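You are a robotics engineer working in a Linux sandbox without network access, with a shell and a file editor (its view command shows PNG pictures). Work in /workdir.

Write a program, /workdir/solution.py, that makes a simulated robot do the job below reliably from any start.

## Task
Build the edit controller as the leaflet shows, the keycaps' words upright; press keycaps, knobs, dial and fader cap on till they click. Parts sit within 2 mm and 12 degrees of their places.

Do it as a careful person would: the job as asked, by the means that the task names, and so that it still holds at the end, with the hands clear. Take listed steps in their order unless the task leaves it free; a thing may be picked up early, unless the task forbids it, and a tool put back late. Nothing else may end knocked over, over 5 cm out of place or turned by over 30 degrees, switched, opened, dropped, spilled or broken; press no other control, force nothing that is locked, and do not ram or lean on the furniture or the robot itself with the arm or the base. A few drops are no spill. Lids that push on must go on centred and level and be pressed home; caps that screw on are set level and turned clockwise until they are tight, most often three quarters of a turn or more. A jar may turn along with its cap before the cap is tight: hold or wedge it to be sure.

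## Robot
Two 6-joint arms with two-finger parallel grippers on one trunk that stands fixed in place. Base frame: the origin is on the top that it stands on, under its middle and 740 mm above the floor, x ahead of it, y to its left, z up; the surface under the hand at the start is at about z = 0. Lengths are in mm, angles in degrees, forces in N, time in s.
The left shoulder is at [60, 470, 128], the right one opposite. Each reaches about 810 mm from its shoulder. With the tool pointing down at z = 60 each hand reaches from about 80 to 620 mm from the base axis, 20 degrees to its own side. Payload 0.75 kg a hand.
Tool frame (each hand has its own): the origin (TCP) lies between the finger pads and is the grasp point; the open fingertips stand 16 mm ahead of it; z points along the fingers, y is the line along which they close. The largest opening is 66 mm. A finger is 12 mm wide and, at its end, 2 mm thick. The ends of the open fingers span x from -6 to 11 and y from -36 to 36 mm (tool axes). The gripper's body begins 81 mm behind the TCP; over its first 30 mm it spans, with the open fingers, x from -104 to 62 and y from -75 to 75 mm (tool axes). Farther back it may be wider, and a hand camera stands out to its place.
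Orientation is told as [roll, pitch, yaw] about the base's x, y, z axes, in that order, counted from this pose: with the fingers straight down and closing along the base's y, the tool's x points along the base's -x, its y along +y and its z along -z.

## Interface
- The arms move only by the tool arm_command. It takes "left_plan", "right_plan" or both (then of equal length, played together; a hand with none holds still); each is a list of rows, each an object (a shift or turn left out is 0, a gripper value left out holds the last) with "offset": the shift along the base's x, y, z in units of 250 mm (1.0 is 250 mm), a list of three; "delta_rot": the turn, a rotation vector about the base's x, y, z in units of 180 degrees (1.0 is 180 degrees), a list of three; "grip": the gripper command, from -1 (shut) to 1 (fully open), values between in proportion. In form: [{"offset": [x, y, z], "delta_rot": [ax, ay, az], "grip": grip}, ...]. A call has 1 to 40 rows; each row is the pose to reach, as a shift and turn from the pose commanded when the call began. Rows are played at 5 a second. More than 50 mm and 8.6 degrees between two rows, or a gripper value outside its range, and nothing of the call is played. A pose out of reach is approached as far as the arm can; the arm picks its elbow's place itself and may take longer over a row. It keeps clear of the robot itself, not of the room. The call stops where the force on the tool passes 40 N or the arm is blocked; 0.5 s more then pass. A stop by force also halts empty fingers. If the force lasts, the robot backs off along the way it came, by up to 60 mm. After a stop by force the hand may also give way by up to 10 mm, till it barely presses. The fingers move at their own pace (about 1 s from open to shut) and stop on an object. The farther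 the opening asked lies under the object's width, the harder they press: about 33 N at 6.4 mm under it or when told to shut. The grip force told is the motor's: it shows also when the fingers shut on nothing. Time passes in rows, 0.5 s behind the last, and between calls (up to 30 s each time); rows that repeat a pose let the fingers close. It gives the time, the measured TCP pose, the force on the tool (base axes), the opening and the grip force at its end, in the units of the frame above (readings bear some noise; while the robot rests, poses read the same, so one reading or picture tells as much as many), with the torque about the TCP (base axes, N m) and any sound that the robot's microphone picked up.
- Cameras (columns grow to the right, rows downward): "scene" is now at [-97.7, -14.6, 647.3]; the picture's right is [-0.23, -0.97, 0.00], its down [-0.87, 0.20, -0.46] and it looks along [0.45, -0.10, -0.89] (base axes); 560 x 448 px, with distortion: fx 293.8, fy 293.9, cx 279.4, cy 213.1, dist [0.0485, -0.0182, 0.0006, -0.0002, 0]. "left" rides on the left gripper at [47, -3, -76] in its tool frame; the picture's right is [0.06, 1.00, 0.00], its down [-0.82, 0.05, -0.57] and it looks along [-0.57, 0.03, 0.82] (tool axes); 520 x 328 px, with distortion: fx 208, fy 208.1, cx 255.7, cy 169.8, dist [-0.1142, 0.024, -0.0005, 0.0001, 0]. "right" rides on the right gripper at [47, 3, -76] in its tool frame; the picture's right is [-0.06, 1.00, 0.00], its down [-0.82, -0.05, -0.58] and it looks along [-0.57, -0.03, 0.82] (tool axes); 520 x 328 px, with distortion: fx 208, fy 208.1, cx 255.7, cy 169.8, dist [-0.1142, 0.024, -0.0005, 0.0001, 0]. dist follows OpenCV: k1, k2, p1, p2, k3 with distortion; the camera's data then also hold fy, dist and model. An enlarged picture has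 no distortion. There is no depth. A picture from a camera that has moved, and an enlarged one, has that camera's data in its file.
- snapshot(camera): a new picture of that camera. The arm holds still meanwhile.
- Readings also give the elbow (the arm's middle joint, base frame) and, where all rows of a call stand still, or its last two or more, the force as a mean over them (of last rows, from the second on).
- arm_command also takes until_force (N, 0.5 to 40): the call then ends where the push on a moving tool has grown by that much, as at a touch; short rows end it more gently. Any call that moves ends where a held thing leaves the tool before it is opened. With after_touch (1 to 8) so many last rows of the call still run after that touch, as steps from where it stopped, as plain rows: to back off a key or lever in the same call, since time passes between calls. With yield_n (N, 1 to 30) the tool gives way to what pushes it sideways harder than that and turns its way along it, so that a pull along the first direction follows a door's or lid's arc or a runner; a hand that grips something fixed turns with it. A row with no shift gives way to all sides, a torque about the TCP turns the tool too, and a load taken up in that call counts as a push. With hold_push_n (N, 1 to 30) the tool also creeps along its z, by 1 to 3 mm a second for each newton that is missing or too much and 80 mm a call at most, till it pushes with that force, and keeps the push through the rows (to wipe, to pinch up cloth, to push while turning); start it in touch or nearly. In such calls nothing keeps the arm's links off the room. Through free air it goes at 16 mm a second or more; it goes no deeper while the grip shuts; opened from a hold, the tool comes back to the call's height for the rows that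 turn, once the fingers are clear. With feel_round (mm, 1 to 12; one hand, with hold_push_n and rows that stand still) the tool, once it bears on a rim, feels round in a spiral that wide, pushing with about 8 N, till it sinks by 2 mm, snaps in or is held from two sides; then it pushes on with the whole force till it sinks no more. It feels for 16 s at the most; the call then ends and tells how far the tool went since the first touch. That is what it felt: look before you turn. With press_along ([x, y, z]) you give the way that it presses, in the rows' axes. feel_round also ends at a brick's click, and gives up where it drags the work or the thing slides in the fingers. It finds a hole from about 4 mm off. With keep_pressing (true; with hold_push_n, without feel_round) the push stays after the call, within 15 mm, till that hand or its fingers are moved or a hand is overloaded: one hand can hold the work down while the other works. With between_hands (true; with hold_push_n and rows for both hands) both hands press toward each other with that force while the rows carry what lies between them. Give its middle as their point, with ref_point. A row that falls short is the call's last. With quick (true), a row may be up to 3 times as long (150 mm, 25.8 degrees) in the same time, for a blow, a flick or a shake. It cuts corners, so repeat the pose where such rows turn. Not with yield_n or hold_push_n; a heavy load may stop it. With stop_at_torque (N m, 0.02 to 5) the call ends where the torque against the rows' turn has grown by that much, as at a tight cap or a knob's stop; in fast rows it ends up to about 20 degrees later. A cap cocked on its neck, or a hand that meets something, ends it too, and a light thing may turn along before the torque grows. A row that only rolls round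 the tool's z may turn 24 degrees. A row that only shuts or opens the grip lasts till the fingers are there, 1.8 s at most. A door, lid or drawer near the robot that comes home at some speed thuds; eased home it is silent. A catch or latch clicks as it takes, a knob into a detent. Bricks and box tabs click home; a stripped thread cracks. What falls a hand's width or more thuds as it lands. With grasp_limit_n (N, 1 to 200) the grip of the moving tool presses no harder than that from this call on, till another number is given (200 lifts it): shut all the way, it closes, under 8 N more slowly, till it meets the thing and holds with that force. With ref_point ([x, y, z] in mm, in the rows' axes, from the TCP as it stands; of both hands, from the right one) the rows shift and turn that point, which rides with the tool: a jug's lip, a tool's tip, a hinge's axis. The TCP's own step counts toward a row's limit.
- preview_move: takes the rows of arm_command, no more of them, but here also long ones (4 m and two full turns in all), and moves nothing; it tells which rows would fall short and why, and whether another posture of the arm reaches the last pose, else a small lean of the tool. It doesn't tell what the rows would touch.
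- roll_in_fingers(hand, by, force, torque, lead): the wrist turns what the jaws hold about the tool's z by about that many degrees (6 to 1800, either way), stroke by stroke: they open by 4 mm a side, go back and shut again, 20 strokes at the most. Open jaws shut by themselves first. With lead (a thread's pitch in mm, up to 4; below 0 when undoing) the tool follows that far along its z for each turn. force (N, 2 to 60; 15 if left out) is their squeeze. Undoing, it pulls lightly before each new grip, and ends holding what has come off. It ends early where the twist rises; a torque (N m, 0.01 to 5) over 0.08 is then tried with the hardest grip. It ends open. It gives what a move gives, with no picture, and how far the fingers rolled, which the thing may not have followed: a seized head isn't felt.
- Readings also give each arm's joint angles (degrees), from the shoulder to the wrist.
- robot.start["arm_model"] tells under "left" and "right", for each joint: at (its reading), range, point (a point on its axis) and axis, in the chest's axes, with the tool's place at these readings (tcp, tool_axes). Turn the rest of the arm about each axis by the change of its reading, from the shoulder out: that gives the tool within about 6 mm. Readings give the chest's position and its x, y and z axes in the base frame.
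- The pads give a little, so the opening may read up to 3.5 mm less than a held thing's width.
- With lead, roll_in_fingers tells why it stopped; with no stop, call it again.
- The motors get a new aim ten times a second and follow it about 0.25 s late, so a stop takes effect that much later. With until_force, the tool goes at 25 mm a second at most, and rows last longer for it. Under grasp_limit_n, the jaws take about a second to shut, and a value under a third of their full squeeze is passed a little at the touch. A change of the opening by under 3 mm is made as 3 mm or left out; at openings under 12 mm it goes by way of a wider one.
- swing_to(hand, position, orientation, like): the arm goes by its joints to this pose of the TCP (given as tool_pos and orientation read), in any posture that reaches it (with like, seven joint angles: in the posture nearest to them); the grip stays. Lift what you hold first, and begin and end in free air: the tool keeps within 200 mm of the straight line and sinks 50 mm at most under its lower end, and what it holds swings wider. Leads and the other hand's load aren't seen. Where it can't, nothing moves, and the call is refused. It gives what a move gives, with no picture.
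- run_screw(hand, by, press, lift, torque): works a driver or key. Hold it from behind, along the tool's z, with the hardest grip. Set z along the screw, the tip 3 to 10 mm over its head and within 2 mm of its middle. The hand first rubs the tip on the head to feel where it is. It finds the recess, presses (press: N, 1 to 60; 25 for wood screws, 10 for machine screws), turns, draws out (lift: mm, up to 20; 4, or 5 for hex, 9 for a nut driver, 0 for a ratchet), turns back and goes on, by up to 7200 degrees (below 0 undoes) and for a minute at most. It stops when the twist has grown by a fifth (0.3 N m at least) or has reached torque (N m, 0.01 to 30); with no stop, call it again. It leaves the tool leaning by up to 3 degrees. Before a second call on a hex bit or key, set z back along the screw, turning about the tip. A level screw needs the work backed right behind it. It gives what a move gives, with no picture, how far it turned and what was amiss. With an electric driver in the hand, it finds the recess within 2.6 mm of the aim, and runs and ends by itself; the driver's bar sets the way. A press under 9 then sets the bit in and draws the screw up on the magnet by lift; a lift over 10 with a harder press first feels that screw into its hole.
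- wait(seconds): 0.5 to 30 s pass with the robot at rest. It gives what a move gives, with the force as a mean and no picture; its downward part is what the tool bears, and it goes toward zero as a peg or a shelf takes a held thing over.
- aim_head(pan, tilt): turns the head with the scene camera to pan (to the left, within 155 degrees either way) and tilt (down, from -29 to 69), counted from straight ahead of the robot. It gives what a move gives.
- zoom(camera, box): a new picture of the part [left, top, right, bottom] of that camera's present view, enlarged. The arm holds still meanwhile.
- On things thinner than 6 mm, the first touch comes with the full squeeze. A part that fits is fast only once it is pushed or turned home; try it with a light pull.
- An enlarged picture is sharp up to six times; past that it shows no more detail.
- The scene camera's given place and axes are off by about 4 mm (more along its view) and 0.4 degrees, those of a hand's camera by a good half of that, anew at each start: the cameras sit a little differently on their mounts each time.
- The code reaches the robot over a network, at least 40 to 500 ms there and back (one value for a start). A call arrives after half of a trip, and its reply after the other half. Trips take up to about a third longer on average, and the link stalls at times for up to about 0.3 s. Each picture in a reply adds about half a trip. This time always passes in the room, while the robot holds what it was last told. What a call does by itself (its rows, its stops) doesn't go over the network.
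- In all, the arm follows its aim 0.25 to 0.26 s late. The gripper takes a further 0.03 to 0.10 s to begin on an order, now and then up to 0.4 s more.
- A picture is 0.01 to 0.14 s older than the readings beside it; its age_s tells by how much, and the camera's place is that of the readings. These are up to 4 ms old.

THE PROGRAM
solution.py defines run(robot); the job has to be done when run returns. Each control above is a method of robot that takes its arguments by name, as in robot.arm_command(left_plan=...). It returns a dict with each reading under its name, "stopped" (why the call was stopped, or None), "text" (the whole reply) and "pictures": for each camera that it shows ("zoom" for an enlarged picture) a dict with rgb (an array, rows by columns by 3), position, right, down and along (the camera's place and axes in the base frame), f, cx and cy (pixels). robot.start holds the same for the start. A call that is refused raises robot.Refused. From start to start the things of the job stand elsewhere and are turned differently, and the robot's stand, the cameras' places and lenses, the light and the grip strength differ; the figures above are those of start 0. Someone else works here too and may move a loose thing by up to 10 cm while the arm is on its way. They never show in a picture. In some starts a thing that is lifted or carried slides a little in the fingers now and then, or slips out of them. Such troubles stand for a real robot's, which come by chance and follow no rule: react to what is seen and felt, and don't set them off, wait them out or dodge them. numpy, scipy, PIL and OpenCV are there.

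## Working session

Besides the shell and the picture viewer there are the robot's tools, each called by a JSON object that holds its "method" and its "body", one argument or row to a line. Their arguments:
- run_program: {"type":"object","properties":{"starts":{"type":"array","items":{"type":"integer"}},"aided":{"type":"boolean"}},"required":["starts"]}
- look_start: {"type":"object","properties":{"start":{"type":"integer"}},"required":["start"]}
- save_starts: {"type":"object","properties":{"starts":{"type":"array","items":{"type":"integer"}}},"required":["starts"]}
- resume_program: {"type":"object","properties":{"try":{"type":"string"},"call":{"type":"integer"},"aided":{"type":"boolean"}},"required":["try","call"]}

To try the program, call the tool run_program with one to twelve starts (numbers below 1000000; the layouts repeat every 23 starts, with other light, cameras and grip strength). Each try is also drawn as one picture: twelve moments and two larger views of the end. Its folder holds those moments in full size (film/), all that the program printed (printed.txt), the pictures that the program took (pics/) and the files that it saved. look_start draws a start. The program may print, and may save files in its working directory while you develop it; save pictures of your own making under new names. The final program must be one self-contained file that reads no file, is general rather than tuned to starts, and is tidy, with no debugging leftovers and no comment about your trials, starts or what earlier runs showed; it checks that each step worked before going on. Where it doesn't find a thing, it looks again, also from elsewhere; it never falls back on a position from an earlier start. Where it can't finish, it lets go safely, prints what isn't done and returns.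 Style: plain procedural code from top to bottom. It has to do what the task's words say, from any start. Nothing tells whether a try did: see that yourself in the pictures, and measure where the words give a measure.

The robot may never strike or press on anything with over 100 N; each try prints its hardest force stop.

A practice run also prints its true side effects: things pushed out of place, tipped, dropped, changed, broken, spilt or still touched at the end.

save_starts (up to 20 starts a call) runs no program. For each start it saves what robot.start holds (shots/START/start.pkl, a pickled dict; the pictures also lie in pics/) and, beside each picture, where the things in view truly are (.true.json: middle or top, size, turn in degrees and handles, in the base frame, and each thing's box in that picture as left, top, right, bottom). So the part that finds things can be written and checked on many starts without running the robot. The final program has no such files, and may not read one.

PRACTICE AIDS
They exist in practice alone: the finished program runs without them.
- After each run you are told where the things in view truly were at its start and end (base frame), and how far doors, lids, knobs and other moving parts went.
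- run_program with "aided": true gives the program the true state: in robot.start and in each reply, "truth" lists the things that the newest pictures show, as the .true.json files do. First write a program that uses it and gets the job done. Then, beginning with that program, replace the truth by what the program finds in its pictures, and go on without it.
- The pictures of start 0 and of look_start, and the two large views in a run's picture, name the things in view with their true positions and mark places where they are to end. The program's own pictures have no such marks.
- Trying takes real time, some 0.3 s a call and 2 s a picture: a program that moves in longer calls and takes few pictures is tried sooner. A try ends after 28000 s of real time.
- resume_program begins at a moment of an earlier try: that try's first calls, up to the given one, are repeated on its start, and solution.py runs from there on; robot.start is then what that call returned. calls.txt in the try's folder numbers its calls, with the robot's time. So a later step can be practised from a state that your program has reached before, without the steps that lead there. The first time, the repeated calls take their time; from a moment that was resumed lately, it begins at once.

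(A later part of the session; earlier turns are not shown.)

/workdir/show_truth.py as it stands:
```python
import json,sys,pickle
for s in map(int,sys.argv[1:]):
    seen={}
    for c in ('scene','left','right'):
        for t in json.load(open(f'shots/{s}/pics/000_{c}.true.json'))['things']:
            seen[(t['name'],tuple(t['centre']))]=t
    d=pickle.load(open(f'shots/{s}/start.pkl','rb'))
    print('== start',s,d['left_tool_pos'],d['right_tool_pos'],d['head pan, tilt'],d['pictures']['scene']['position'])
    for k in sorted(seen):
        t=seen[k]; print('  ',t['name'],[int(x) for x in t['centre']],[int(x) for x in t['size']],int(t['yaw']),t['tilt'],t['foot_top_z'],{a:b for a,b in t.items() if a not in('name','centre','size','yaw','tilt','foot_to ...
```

```bash
cd /workdir; ls runs/003_start0 runs/003_start0/pics runs/003_start0/film; cat runs/003_start0/calls.txt | cut -c1-200; grep -v "^\[{" runs/003_start0/printed.txt | cut -c1-400 | head -60
```

```text
runs/003_start0:
calls.txt
film
film.png
pics
printed.txt
solution.py

runs/003_start0/film:
00_0s.png
01_0s.png
02_4s.png
03_4s.png
04_4s.png
05_4s.png
06_7s.png
07_7s.png
08_7s.png
09_7s.png
10_8s.png
11_8s.png

runs/003_start0/pics:
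000_left.json
000_left.png
000_right.json
000_right.png
000_scene.json
000_scene.png
003_scene.json
003_scene.png
004_zoom.json
004_zoom.png
005_zoom.json
005_zoom.png
006_zoom.json
006_zoom.png
007_zoom.json
007_zoom.png
008_zoom.json
008_zoom.png
010_scene.json
010_scene.png
011_zoom.json
011_zoom.png
012_zoom.json
012_zoom.png
013_zoom.json
013_zoom.png
014_zoom.json
014_zoom.png
1 3.0 s arm_command
2 4.3 s aim_head
3 4.5 s snapshot
4 4.6 s zoom
5 4.8 s zoom
6 5.0 s zoom
7 5.1 s zoom
8 5.3 s zoom
9 6.7 s aim_head
10 6.8 s snapshot
11 7.0 s zoom
12 7.2 s zoom
13 7.3 s zoom
14 7.5 s zoom
time: 3.0
left_tool_pos: [332.3, 429.8, 255.2]
left_orientation: [0.1, 1.0, -0.2]
left_contact_force: [3.5, -0.7, 1.2]
left_torque: [0.03, -0.08, 0.08]
left_finger_gap: 66.1
left_grip_force: 0.1
left_joint angles: [8.4, -15.1, 0.0, 100.9, 0.0, 95.2, 8.2]
left_elbow: [40.0, 473.0, 432.9]
right_tool_pos: [302.8, -518.4, 280.1]
right_orientation: [0.2, 1.0, 0.0]
right_contact_force: [2.2, -0.5, 2.8]
right_torque: [0.03, 0.04, -0.04]
right_finger_gap: 66.1
right_grip_force: 0.0
right_joint angles: [-11.3, -19.6, 0.0, 100.1, 0.0, 100.6, -11.4]
right_elbow: [16.2, -461.0, 431.1]
left joints allow a turn about the tool's z of: [180.0, -160.0]
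right joints allow a turn about the tool's z of: [180.0, -160.0]
chest position: [0.0, -0.1, 128.1]
chest axes: [[1.0, 0.0, 0.0], [0.0, 1.0, 0.0], [0.0, 0.0, 1.0]]
head pan, tilt: [-13.2, 62.8] []
time: 4.3
left_tool_pos: [332.0, 430.0, 255.2]
left_orientation: [0.1, 1.1, -0.2]
left_contact_force: [3.2, -0.6, 1.3]
left_torque: [0.01, -0.06, 0.03]
left_finger_gap: 66.1
left_grip_force: 0.0
left_joint angles: [8.3, -15.1, 0.0, 100.9, 0.0, 95.2, 8.1]
left_elbow: [40.0, 473.0, 432.9]
right_tool_pos: [302.7, -518.4, 280.0]
right_orientation: [0.2, 1.0, 0.1]
right_contact_force: [2.6, 0.3, 1.8]
right_torque: [-0.01, 0.06, -0.03]
right_finger_gap: 66.1
right_grip_force: 0.0
right_joint angles: [-11.3, -19.7, 0.0, 100.2, 0.0, 100.6, -11.5]
right_elbow: [16.2, -461.0, 431.1]
chest position: [0.0, -0.1, 128.1]
chest axes: [[1.0, 0.0, 0.0], [0.0, 1.0, 0.0], [0.0, 0.0, 1.0]]
head pan, tilt: [-25.0, 40.0] []
2.79 times; it has an f, cx and cy of its own {'position': array([-82.1, -36.3, 677.4]), 'right': array([-0.4225, -0.9064,  0.    ]), 'down': array([-0.5827,  0.2716, -0.7659]), 'along': array([ 0.6942, -0.3236, -0.6429]), 'f': 821.0, 'cx': 278.1, 'cy': 231.4, 'age_s': 0.102, 'rgb': (445, 560, 3)}
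6.03 times; it has an f, cx and cy of its own {'position': array([-82.1, -36.3, 677.4]), 'right': array([-0.4225, -0.9064,  0.    ]), 'down': array([-0.5827,  0.2716, -0.7659]), 'along': array([ 0.6942, -0.3236, -0.6429]), 'f': 1771.5, 'cx': 429.4, 'cy': 259.2, 'age_s': 0.105, 'rgb': (445, 560, 3)}
5.95 times; it has an f, cx and cy of its own {'position': array([-82.1, -36.3, 677.4]), 'right': array([-0.4225, -0.9064,  0.    ]), 'down': array([-0.5827,  0.2716, -0.7659]), 'along': array([ 0.6942, -0.3236, -0.6429]), 'f': 1748.2, 'cx': 154.9, 'cy': 338.8, 'age_s': 0.131, 'rgb': (445, 560, 3)}
6.03 times; it has an f, cx and cy of its own {'position': array([-82.1, -36.3, 677.4]), 'right': array([-0.4225, -0.9064,  0.    ]), 'down': array([-0.5827,  0.2716, -0.7659]), 'along': array([ 0.6942, -0.3236, -0.6429]), 'f': 1772.2, 'cx': 405.4, 'cy': 97.1, 'age_s': 0.124, 'rgb': (445, 560, 3)}
6.03 times; it has an f, cx and cy of its own {'position': array([-82.1, -36.3, 677.4]), 'right': array([-0.4225, -0.9064,  0.    ]), 'down': array([-0.5827,  0.2716, -0.7659]), 'along': array([ 0.6942, -0.3236, -0.6429]), 'f': 1771.5, 'cx': 123.0, 'cy': 157.3, 'age_s': 0.116, 'rgb': (445, 560, 3)}
5.58 times; it has an f, cx and cy of its own {'position': array([-92.8,  -3.5, 650.5]), 'right': array([-0.0521, -0.9986,  0.    ]), 'down': array([-0.8642,  0.0451, -0.5012]), 'along': array([ 0.5005, -0.0261, -0.8654]), 'f': 1640.3, 'cx': 785.8, 'cy': 167.7, 'age_s': 0.118, 'rgb': (445, 560, 3)}
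5.58 times; it has an f, cx and cy of its own {'position': array([-92.8,  -3.5, 650.5]), 'right': array([-0.0521, -0.9986,  0.    ]), 'down': array([-0.8642,  0.0451, -0.5012]), 'along': array([ 0.5005, -0.0261, -0.8654]), 'f': 1638.6, 'cx': 376.5, 'cy': 189.9, 'age_s': 0.121, 'rgb': (445, 560, 3)}
5.58 times; it has an f, cx and cy of its own {'position': array([-92.8,  -3.5, 650.5]), 'right': array([-0.0521, -0.9986,  0.    ]), 'down': array([-0.8642,  0.0451, -0.5012]), 'along': array([ 0.5005, -0.0261, -0.8654]), 'f': 1638.6, 'cx': 60.1, 'cy': 200.9, 'age_s': 0.113, 'rgb': (445, 560, 3)}
5.59 times; it has an f, cx and cy of its own {'position': array([-92.8,  -3.5, 650.5]), 'right': array([-0.0521, -0.9986,  0.    ]), 'down': array([-0.8642,  0.0451, -0.5012]), 'along': array([ 0.5005, -0.0261, -0.8654]), 'f': 1642.0, 'cx': -337.6, 'cy': 223.3, 'age_s': 0.116, 'rgb': (445, 560, 3)}
```

View /workdir/runs/003_start0/film.png

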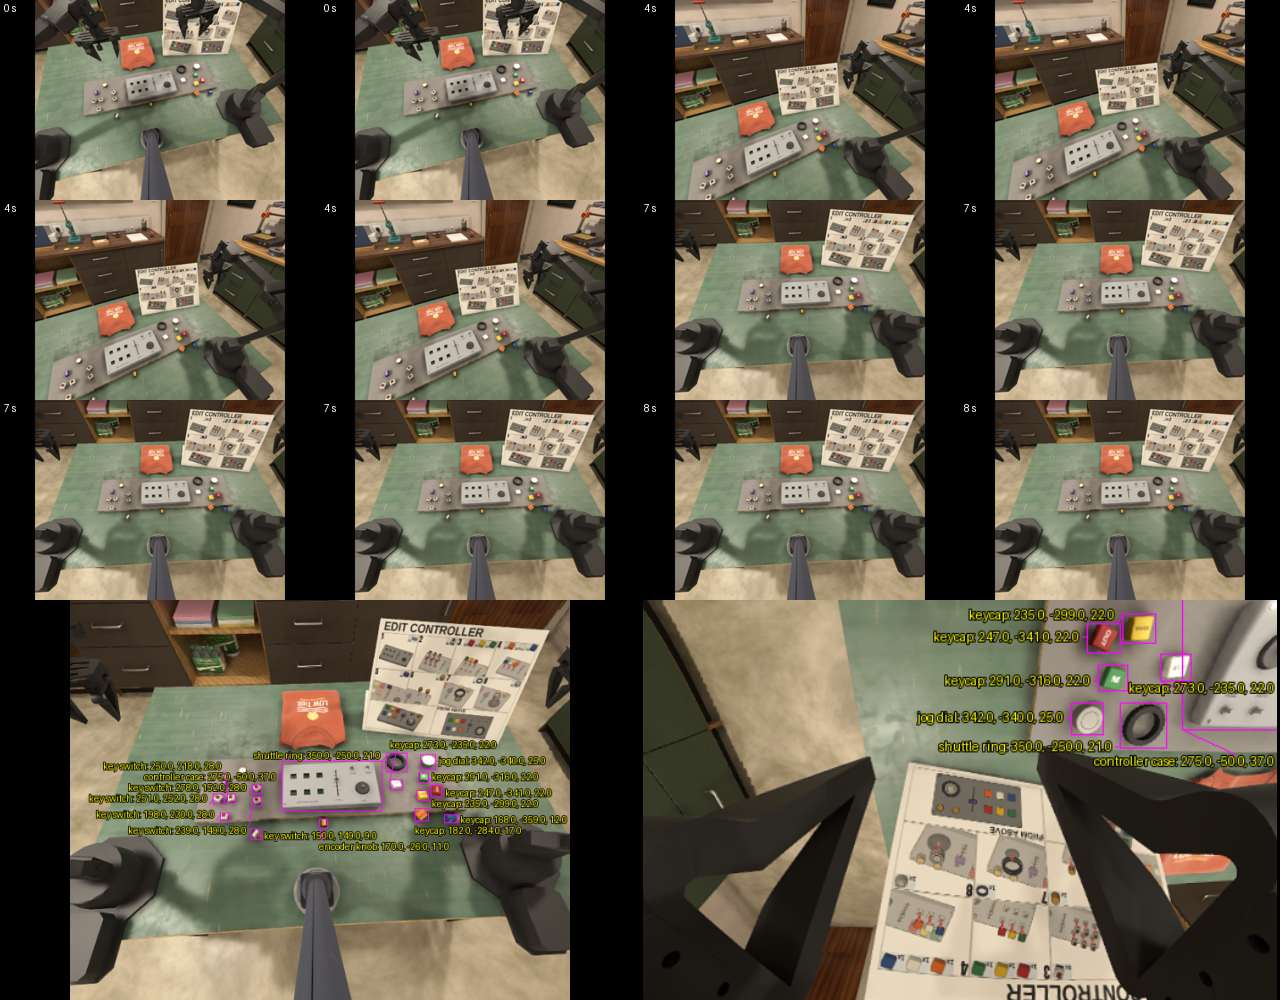

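```bash
cd /workdir; cat > mont.py <<'E'
import sys,cv2,numpy as np
def mont(ims,cols,out='m.png',scale=1.0,labels=None):
    ims=[cv2.resize(i,None,fx=scale,fy=scale,interpolation=cv2.INTER_AREA if scale<1 else cv2.INTER_CUBIC) for i in ims]
    h=max(i.shape[0] for i in ims); w=max(i.shape[1] for i in ims)
    rows=(len(ims)+cols-1)//cols
    M=np.zeros((rows*h,cols*w,3),np.uint8)
    for k,i in enumerate(ims):
        if i.ndim==2: i=np.dstack([i]*3)
        i=np.ascontiguousarray(i)
        if labels: cv2.putText(i,str(labels[k]),(2,12),0,0.42,(0,255,255),1)
        M[k//cols*h:k//cols*h+i.shape[0],k%cols*w:k%cols*w+i.shape[1]]=i
    cv2.imwrite(out,M)
if __name__=='__main__':
    cols=int(sys.argv[1]); sc=float(sys.argv[2]); fs=sys.argv[3:]
    mont([cv2.imread(f) for f in fs],cols,'m.png',sc,[f.split('/')[-1][:-4] for f in fs])
E
python3 mont.py 2 1.4 runs/003_start0/pics/00[5-8]_zoom.png; cp m.png m1.png; python3 mont.py 2 1.4 runs/003_start0/pics/01[1-4]_zoom.png
```

```text
(no output)
```

View /workdir/m1.png

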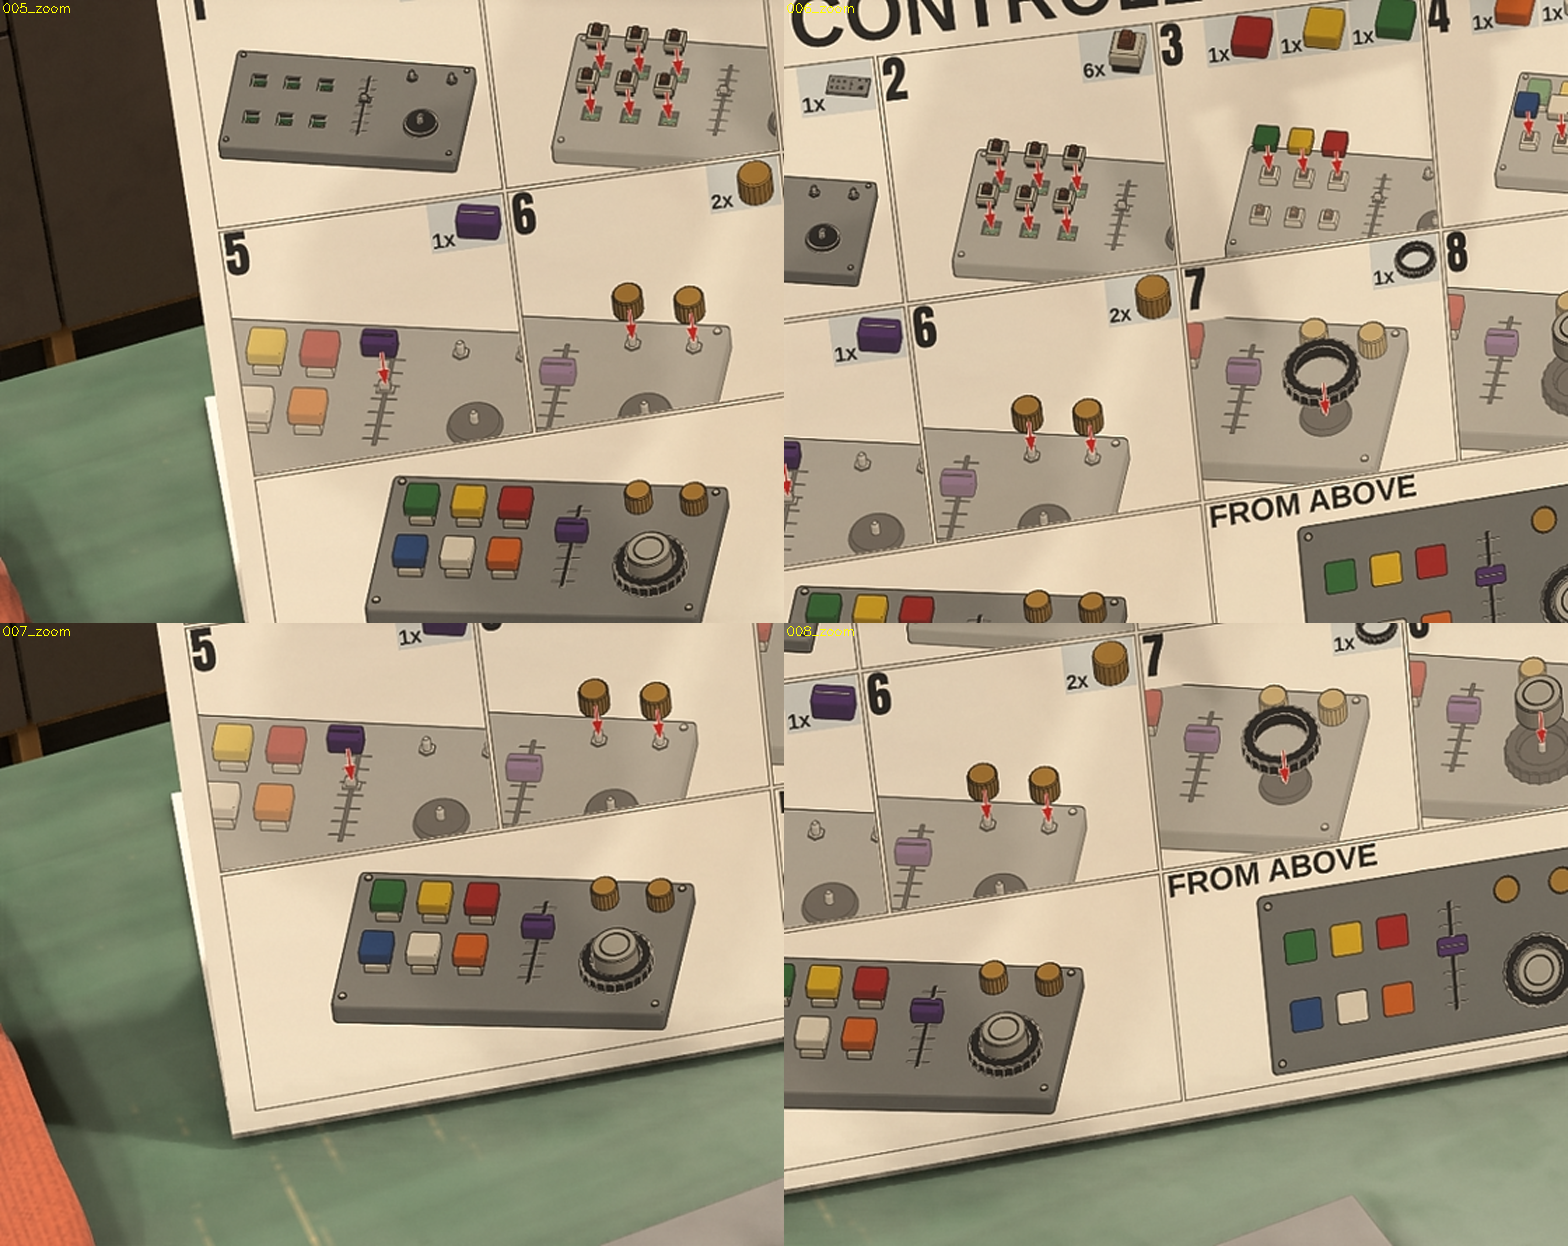

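View /workdir/m.png

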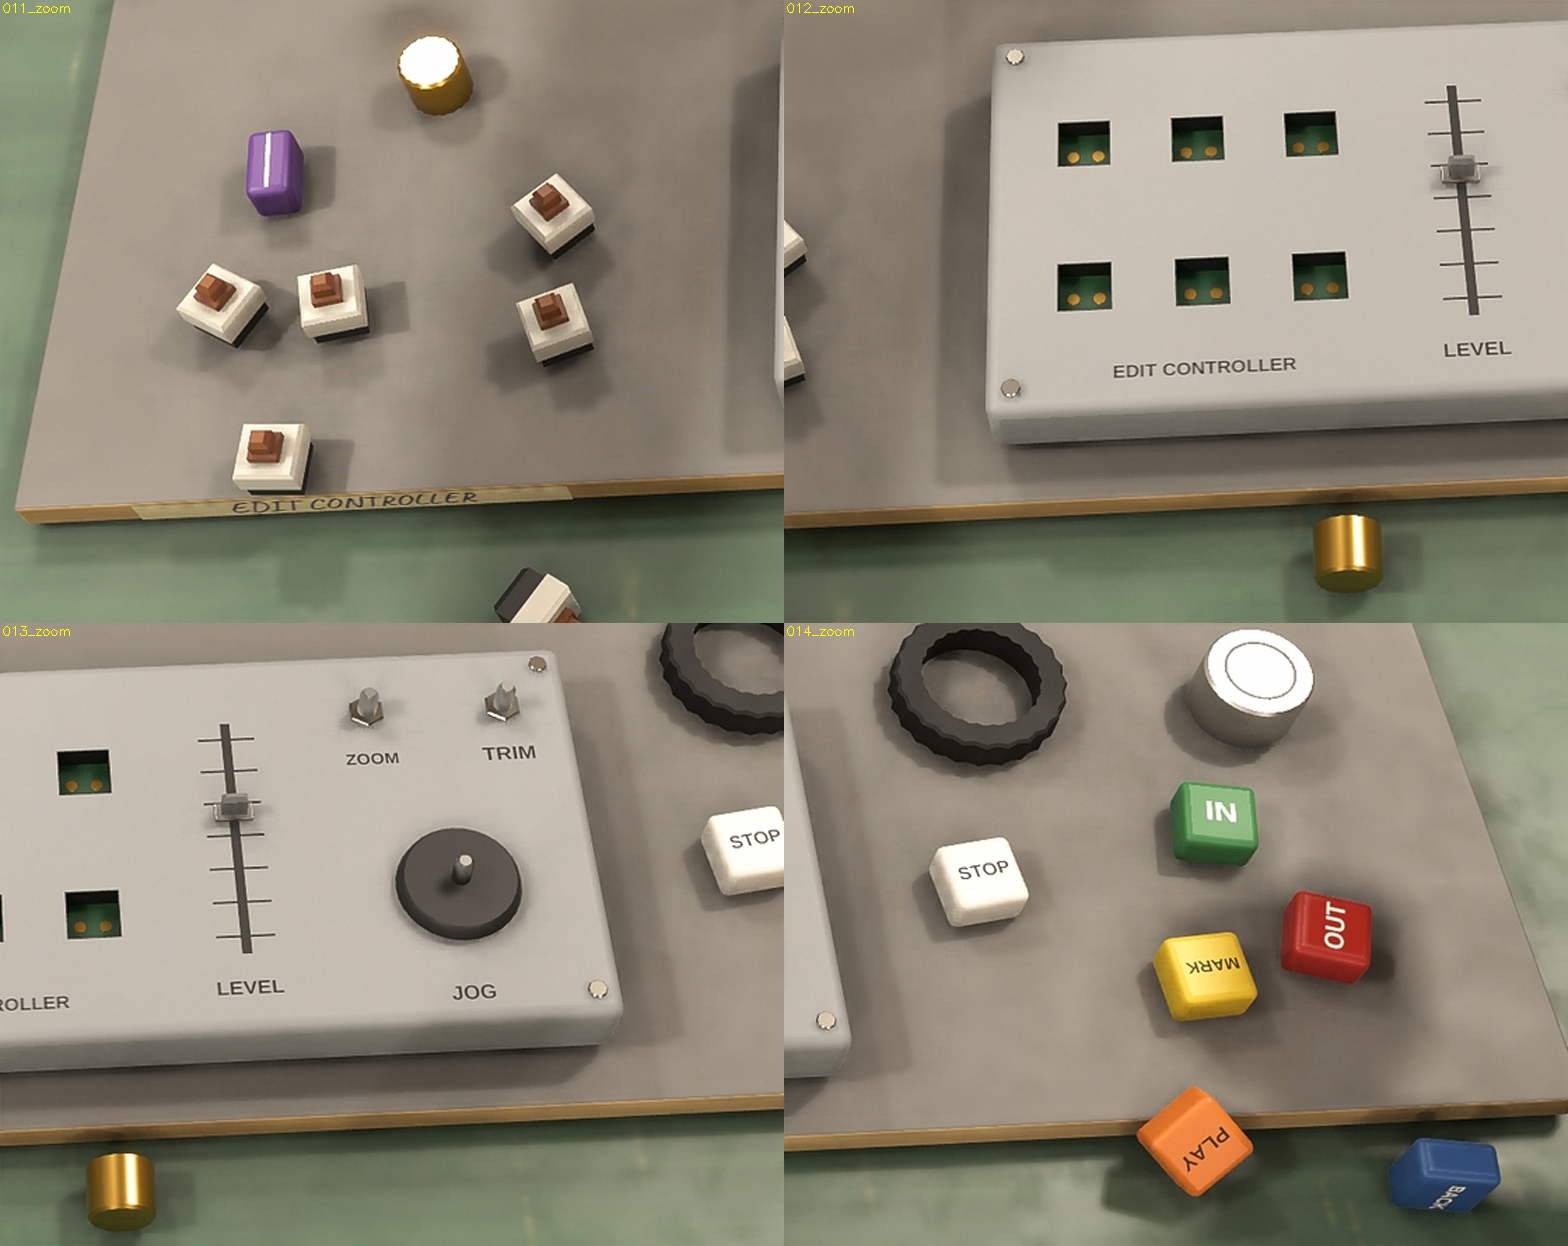

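```bash
cd /workdir
cat > explib.py <<'E'
import numpy as np, time, pickle
from scipy.spatial.transform import Rotation as Rot
R0=np.diag([-1.,1,-1])
S={}
LOG=[]
def note(r,tag=''):
    S['r']=r; S['n']=S.get('n',0)+1
    LOG.append((S['n'],tag,{k:v for k,v in r.items() if k!='pictures'}))
    return r
def pose(h):
    r=S['r']; return np.array(r[h+'_tool_pos']),Rot.from_euler('xyz',r[h+'_orientation'],degrees=True).as_matrix()@R0
def ori(yaw=0,pitch=0,roll=0): return Rot.from_euler('xyz',[roll,pitch,yaw],degrees=True).as_matrix()@R0
def step(h,d,w=(0,0,0),n=None,grip=None,hold=0,**kw):
    d=np.array(d,float); w=np.array(w,float)
    if n is None: n=int(max(1,np.ceil(np.linalg.norm(d)/30),np.ceil(np.linalg.norm(w)/8)))
    rows=[{'offset':(d*min(1,(i+1)/n)/250).tolist(),'delta_rot':(w*min(1,(i+1)/n)/180).tolist()} for i in range(n+hold)]
    if grip is not None:
        for r in rows: r['grip']=grip
    return note(S['robot'].arm_command(**{h+'_plan':rows},**kw),('step',h,d,w))
def go(h,p,R=None,it=1,**kw):
    for _ in range(it):
        p0,Rc=pose(h)
        w=Rot.from_matrix(R@Rc.T).as_rotvec(degrees=True) if R is not None else (0,0,0)
        r=step(h,np.array(p)-p0,w,**kw)
    return r
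def snap(c): return note(S['robot'].snapshot(camera=c),'snap '+c)['pictures'][c]
def zoom(c,u,v,w,hh=None):
    hh=hh or w
    return note(S['robot'].zoom(camera=c,box=[int(u-w/2),int(v-hh/2),int(u+w/2),int(v+hh/2)]),'zoom '+c)['pictures']['zoom']
def px(p,X):
    d=np.array(X)-p['position']
    return p['cx']+p['f']*(d@p['right'])/(d@p['along']),p['cy']+p['f']*(d@p['down'])/(d@p['along'])
def show(h,tag=''):
    r=S['r']; print(S['n'],tag,r['time'],r[h+'_tool_pos'],r[h+'_orientation'],'F',r[h+'_contact_force'],'gap',r[h+'_finger_gap'],r[h+'_grip_force'],r[h+'_joint angles'],r['stopped'] or '',r.get('sound',''))
def begin(robot): S['robot']=robot; S['r']=robot.start; S['n']=0
def end(): pickle.dump(LOG,open('log.pkl','wb'))
E
cat explib.py - > solution.py <<'E'
def run(robot):
    begin(robot); t0=time.time()
    sc=robot.start['pictures']['scene']
    go('right',[300,-450,250],ori())
    go('left',[275,20,150],ori(),it=2); show('left')
    snap('left')
    go('left',[275,20,85],ori(),it=2); show('left')
    snap('left')
    p=zoom('left',256,164,200); print(p['rgb'].shape,p['f'])
    t1=time.time()
    for ax in range(3):
        for sgn in (1,-1,-1,1):
            for k in range(6):
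                d=np.zeros(3); d[ax]=sgn*0.7
                step('left',d); show('left',f'{ax} {sgn}')
            zoom('left',256,150,260)
    print('t',time.time()-t1)
    step('left',[0,0,0],grip=-0.3,n=1); show('left'); snap('left')
    step('left',[0,0,0],grip=-1,n=1); show('left'); snap('left')
    step('left',[0,0,0],grip=0,n=1); show('left'); snap('left')
    go('left',[275,20,150],ori(-90),it=2); show('left')
    snap('left')
    u,v=px(sc,[275,20,230]); zoom('scene',u,max(v,90),170)
    go('left',[275,20,150],ori(-90,0,-60),it=2); show('left')
    u,v=px(sc,[275,20,180]); zoom('scene',u,max(v,90),170)
    print('t',time.time()-t0)
    end()
E
```

```text
(no output)
```

{"method": "run_program", "body": {
  "starts": [0],
  "aided": true
}}

```text
start 0: the program crashed; ended at 5 s after 4 calls; force stops 0; side effects: none; picture: runs/004_start0/film.png
truly, at the start (base frame, mm): controller case middle [275.0, -50.0, 37.0], turned -90.0 degrees; key switch middle [150.0, 149.0, 9.0], turned 146.0 degrees; key switch middle [251.0, 252.0, 28.0], turned -30.0 degrees; key switch middle [198.0, 230.0, 28.0], turned 87.0 degrees; key switch middle [278.0, 152.0, 28.0], turned 41.0 degrees; key switch middle [250.0, 218.0, 28.0], turned -79.0 degrees; key switch middle [239.0, 149.0, 28.0], turned -160.0 degrees; shuttle ring middle [350.0, -250.0, 21.0], turned -90.0 degrees; keycap middle [291.0, -316.0, 22.0], turned -100.0 degrees; keycap middle [235.0, -299.0, 22.0], turned 94.0 degrees; keycap middle [247.0, -341.0, 22.0], turned -18.0 degrees; keycap middle [168.0, -359.0, 12.0], turned -14.0 degrees; keycap middle [273.0, -235.0, 22.0], turned -82.0 degrees; keycap middle [182.0, -284.0, 17.0], turned 122.0 degrees; jog dial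 middle [342.0, -340.0, 25.0], turned -90.0 degrees; encoder knob middle [170.0, -26.0, 11.0], turned -92.0 degrees
truly, at the end (base frame, mm): controller case middle [275.0, -50.0, 37.0], turned -90.0 degrees; key switch middle [150.0, 149.0, 9.0], turned 146.0 degrees; key switch middle [251.0, 252.0, 28.0], turned -30.0 degrees; key switch middle [198.0, 230.0, 28.0], turned 87.0 degrees; key switch middle [278.0, 152.0, 28.0], turned 41.0 degrees; key switch middle [250.0, 218.0, 28.0], turned -79.0 degrees; key switch middle [239.0, 149.0, 28.0], turned -160.0 degrees; shuttle ring middle [350.0, -250.0, 21.0], turned -90.0 degrees; keycap middle [291.0, -316.0, 22.0], turned -100.0 degrees; keycap middle [235.0, -299.0, 22.0], turned 94.0 degrees; keycap middle [247.0, -341.0, 22.0], turned -18.0 degrees; keycap middle [168.0, -359.0, 12.0], turned -14.0 degrees; keycap middle [273.0, -235.0, 22.0], turned -82.0 degrees; keycap middle [182.0, -284.0, 17.0], turned 122.0 degrees; jog dial middle [342.0, -340.0, 25.0], turned -90.0 degrees; encoder knob middle [170.0, -26.0, 11.0], turned -92.0 degrees
3  4.4 [275.2, 21.2, 147.0] [0.4, 0.0, 0.1] F [-2.5, 5.6, -1.0] gap 66.1 0.0 [64.4, 29.4, 0.0, 63.1, -0.1, 87.8, 64.4]  
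Traceback (most recent call last):
  File "solution.py", line 43, in run
    go('left',[275,20,85],ori(),it=2); show('left')
    ~~^^^^^^^^^^^^^^^^^^^^^^^^^^^^^^^
  File "solution.py", line 22, in go
    p0,Rc=pose(h)
          ~~~~^^^
  File "solution.py", line 11, in pose
    r=S['r']; return np.array(r[h+'_tool_pos']),Rot.from_euler('xyz',r[h+'_orientation'],degrees=True).as_matrix()@R0
                              ~^^^^^^^^^^^^^^^
KeyError: 'left_tool_pos'
```

```bash
cd /workdir; d=$(ls -d runs/* | tail -1); echo $d; ls $d $d/pics | tr '\n' ' '; sed 's/gap 66.[0-9] 0.[0-9]//' $d/printed.txt | tr -d ','
```

```text
runs/004_start0
runs/004_start0: calls.txt film film.png pics printed.txt solution.py  runs/004_start0/pics: 000_left.json 000_left.png 000_right.json 000_right.png 000_scene.json 000_scene.png 004_left.json 004_left.png 3  4.4 [275.2 21.2 147.0] [0.4 0.0 0.1] F [-2.5 5.6 -1.0]  [64.4 29.4 0.0 63.1 -0.1 87.8 64.4]  
Traceback (most recent call last):
  File "solution.py" line 43 in run
    go('left'[2752085]ori()it=2); show('left')
    ~~^^^^^^^^^^^^^^^^^^^^^^^^^^^^^^^
  File "solution.py" line 22 in go
    p0Rc=pose(h)
          ~~~~^^^
  File "solution.py" line 11 in pose
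    r=S['r']; return np.array(r[h+'_tool_pos'])Rot.from_euler('xyz'r[h+'_orientation']degrees=True).as_matrix()@R0
                              ~^^^^^^^^^^^^^^^
KeyError: 'left_tool_pos'
```

```bash
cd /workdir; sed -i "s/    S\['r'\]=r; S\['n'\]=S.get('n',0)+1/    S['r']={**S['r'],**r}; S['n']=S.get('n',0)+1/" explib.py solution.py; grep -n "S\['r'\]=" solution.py
```

```text
7:    S['r']={**S['r'],**r}; S['n']=S.get('n',0)+1
35:def begin(robot): S['robot']=robot; S['r']=robot.start; S['n']=0
```

{"method": "run_program", "body": {
  "starts": [0],
  "aided": true
}}

```text
start 0: the program ran to its end; ended at 80 s after 105 calls; force stops 0; side effects: none; picture: runs/005_start0/film.png
truly, at the start (base frame, mm): controller case middle [275.0, -50.0, 37.0], turned -90.0 degrees; key switch middle [150.0, 149.0, 9.0], turned 146.0 degrees; key switch middle [251.0, 252.0, 28.0], turned -30.0 degrees; key switch middle [198.0, 230.0, 28.0], turned 87.0 degrees; key switch middle [278.0, 152.0, 28.0], turned 41.0 degrees; key switch middle [250.0, 218.0, 28.0], turned -79.0 degrees; key switch middle [239.0, 149.0, 28.0], turned -160.0 degrees; shuttle ring middle [350.0, -250.0, 21.0], turned -90.0 degrees; keycap middle [291.0, -316.0, 22.0], turned -100.0 degrees; keycap middle [235.0, -299.0, 22.0], turned 94.0 degrees; keycap middle [247.0, -341.0, 22.0], turned -18.0 degrees; keycap middle [168.0, -359.0, 12.0], turned -14.0 degrees; keycap middle [273.0, -235.0, 22.0], turned -82.0 degrees; keycap middle [182.0, -284.0, 17.0], turned 122.0 degrees; jog dial middle [342.0, -340.0, 25.0], turned -90.0 degrees; encoder knob middle [170.0, -26.0, 11.0], turned -92.0 degrees
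truly, at the end (base frame, mm): controller case middle [275.0, -50.0, 37.0], turned -90.0 degrees; key switch middle [150.0, 149.0, 9.0], turned 146.0 degrees; key switch middle [251.0, 252.0, 28.0], turned -30.0 degrees; key switch middle [198.0, 230.0, 28.0], turned 87.0 degrees; key switch middle [278.0, 152.0, 28.0], turned 41.0 degrees; key switch middle [250.0, 218.0, 28.0], turned -79.0 degrees; key switch middle [239.0, 149.0, 28.0], turned -160.0 degrees; shuttle ring middle [350.0, -250.0, 21.0], turned -90.0 degrees; keycap middle [291.0, -316.0, 22.0], turned -100.0 degrees; keycap middle [235.0, -299.0, 22.0], turned 94.0 degrees; keycap middle [247.0, -341.0, 22.0], turned -18.0 degrees; keycap middle [168.0, -359.0, 12.0], turned -14.0 degrees; keycap middle [273.0, -235.0, 22.0], turned -82.0 degrees; keycap middle [182.0, -284.0, 17.0], turned 122.0 degrees; jog dial middle [342.0, -340.0, 25.0], turned -90.0 degrees; encoder knob middle [170.0, -26.0, 11.0], turned -92.0 degrees
1.6, 20.9, 77.5] [0.7, 0.6, 0.0] F [0.9, -2.3, -0.6] gap 66.1 0.1 [64.7, 31.8, 0.0, 72.5, 0.3, 76.6, 64.6]  
76 2 -1 56.9 [271.9, 20.4, 77.5] [0.6, 0.5, 0.0] F [1.4, -4.3, -0.1] gap 66.1 0.1 [64.7, 31.8, 0.0, 72.5, 0.3, 76.4, 64.6]  
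77 2 -1 57.7 [271.8, 20.2, 77.4] [0.4, 0.4, 0.0] F [2.1, -3.4, 1.3] gap 66.1 0.0 [64.7, 31.8, 0.0, 72.5, 0.3, 76.3, 64.6]  
79 2 -1 58.7 [272.0, 19.9, 77.3] [0.3, 0.4, 0.0] F [1.7, -2.2, 0.6] gap 66.1 0.1 [64.7, 31.8, 0.0, 72.6, 0.3, 76.1, 64.6]  
80 2 -1 59.5 [271.8, 20.6, 76.5] [0.4, 0.4, 0.0] F [1.2, -4.3, 0.0] gap 66.1 0.0 [64.7, 31.8, 0.0, 72.8, 0.3, 76.0, 64.6]  
81 2 -1 60.3 [271.8, 20.7, 76.3] [0.4, 0.4, 0.0] F [1.5, -4.3, 0.6] gap 66.1 0.1 [64.7, 31.8, 0.0, 72.9, 0.3, 75.9, 64.6]  
82 2 -1 61.1 [271.9, 20.4, 76.2] [0.3, 0.4, 0.0] F [1.0, -2.7, 0.2] gap 66.1 0.0 [64.7, 31.8, 0.0, 72.9, 0.3, 75.8, 64.6]  
83 2 -1 62.0 [272.1, 20.1, 76.2] [0.2, 0.3, 0.0] F [1.0, -2.8, 0.6] gap 66.1 0.0 [64.7, 31.8, 0.0, 72.9, 0.3, 75.7, 64.6]  
84 2 -1 62.8 [271.8, 20.9, 73.8] [0.3, 0.4, 0.0] F [3.3, -4.2, 0.2] gap 66.1 0.1 [64.7, 31.8, 0.0, 73.3, 0.3, 75.4, 64.6]  
86 2 1 63.8 [271.8, 20.9, 73.8] [0.3, 0.4, 0.0] F [0.7, -2.3, 1.1] gap 66.1 0.1 [64.7, 31.8, 0.0, 73.4, 0.3, 75.4, 64.6]  
87 2 1 64.6 [271.4, 21.5, 73.8] [0.5, 0.5, 0.0] F [0.9, -1.3, -0.2] gap 66.1 0.1 [64.7, 31.8, 0.0, 73.4, 0.3, 75.5, 64.6]  
88 2 1 65.4 [271.3, 21.6, 73.9] [0.5, 0.5, 0.0] F [0.3, 0.2, 0.0] gap 66.1 0.1 [64.7, 31.8, 0.0, 73.3, 0.3, 75.6, 64.6]  
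89 2 1 66.2 [271.1, 22.0, 73.9] [0.6, 0.5, 0.0] F [0.1, -0.3, -0.2] gap 66.1 0.1 [64.7, 31.8, 0.0, 73.3, 0.3, 75.7, 64.6]  
90 2 1 67.0 [271.1, 22.5, 74.2] [0.8, 0.6, 0.0] F [-1.5, 2.1, -2.2] gap 66.1 0.1 [64.7, 31.8, 0.0, 73.3, 0.3, 76.0, 64.6]  
91 2 1 67.8 [271.1, 22.4, 74.3] [0.8, 0.6, 0.0] F [-0.5, 1.1, -1.2] gap 66.1 0.0 [64.7, 31.8, 0.0, 73.3, 0.3, 76.0, 64.6]  
t 49.7511043548584
93  69.4 [271.2, 22.9, 74.7] [1.0, 0.5, 0.0] F [-0.8, 2.2, -1.9] gap 23.5 0.0 [64.7, 31.8, 0.0, 73.2, 0.1, 76.2, 64.6]  
95  70.6 [270.9, 23.3, 75.2] [1.1, 0.6, 0.0] F [-2.4, 3.1, -1.3] gap 0.0 23.1 [64.7, 31.7, 0.0, 73.1, 0.1, 76.5, 64.6]  
97  72.0 [271.2, 23.0, 76.7] [1.1, 0.6, 0.0] F [-2.4, 3.3, -1.6] gap 33.0 0.1 [64.7, 31.7, 0.0, 72.8, 0.1, 76.7, 64.6]  
100  76.0 [280.3, 19.5, 148.5] [-0.1, 0.1, -90.0] F [3.3, -7.5, 1.0] gap 33.0 0.0 [63.9, 30.1, 0.0, 61.7, 0.0, 88.4, -26.1]  
104  79.5 [270.5, 19.3, 157.6] [-57.3, -0.3, -88.6] F [-3.4, 2.4, 0.2] gap 33.0 0.1 [49.7, 58.7, 0.0, 25.2, 53.8, 125.7, -18.0]  
t 67.2801263332367
```

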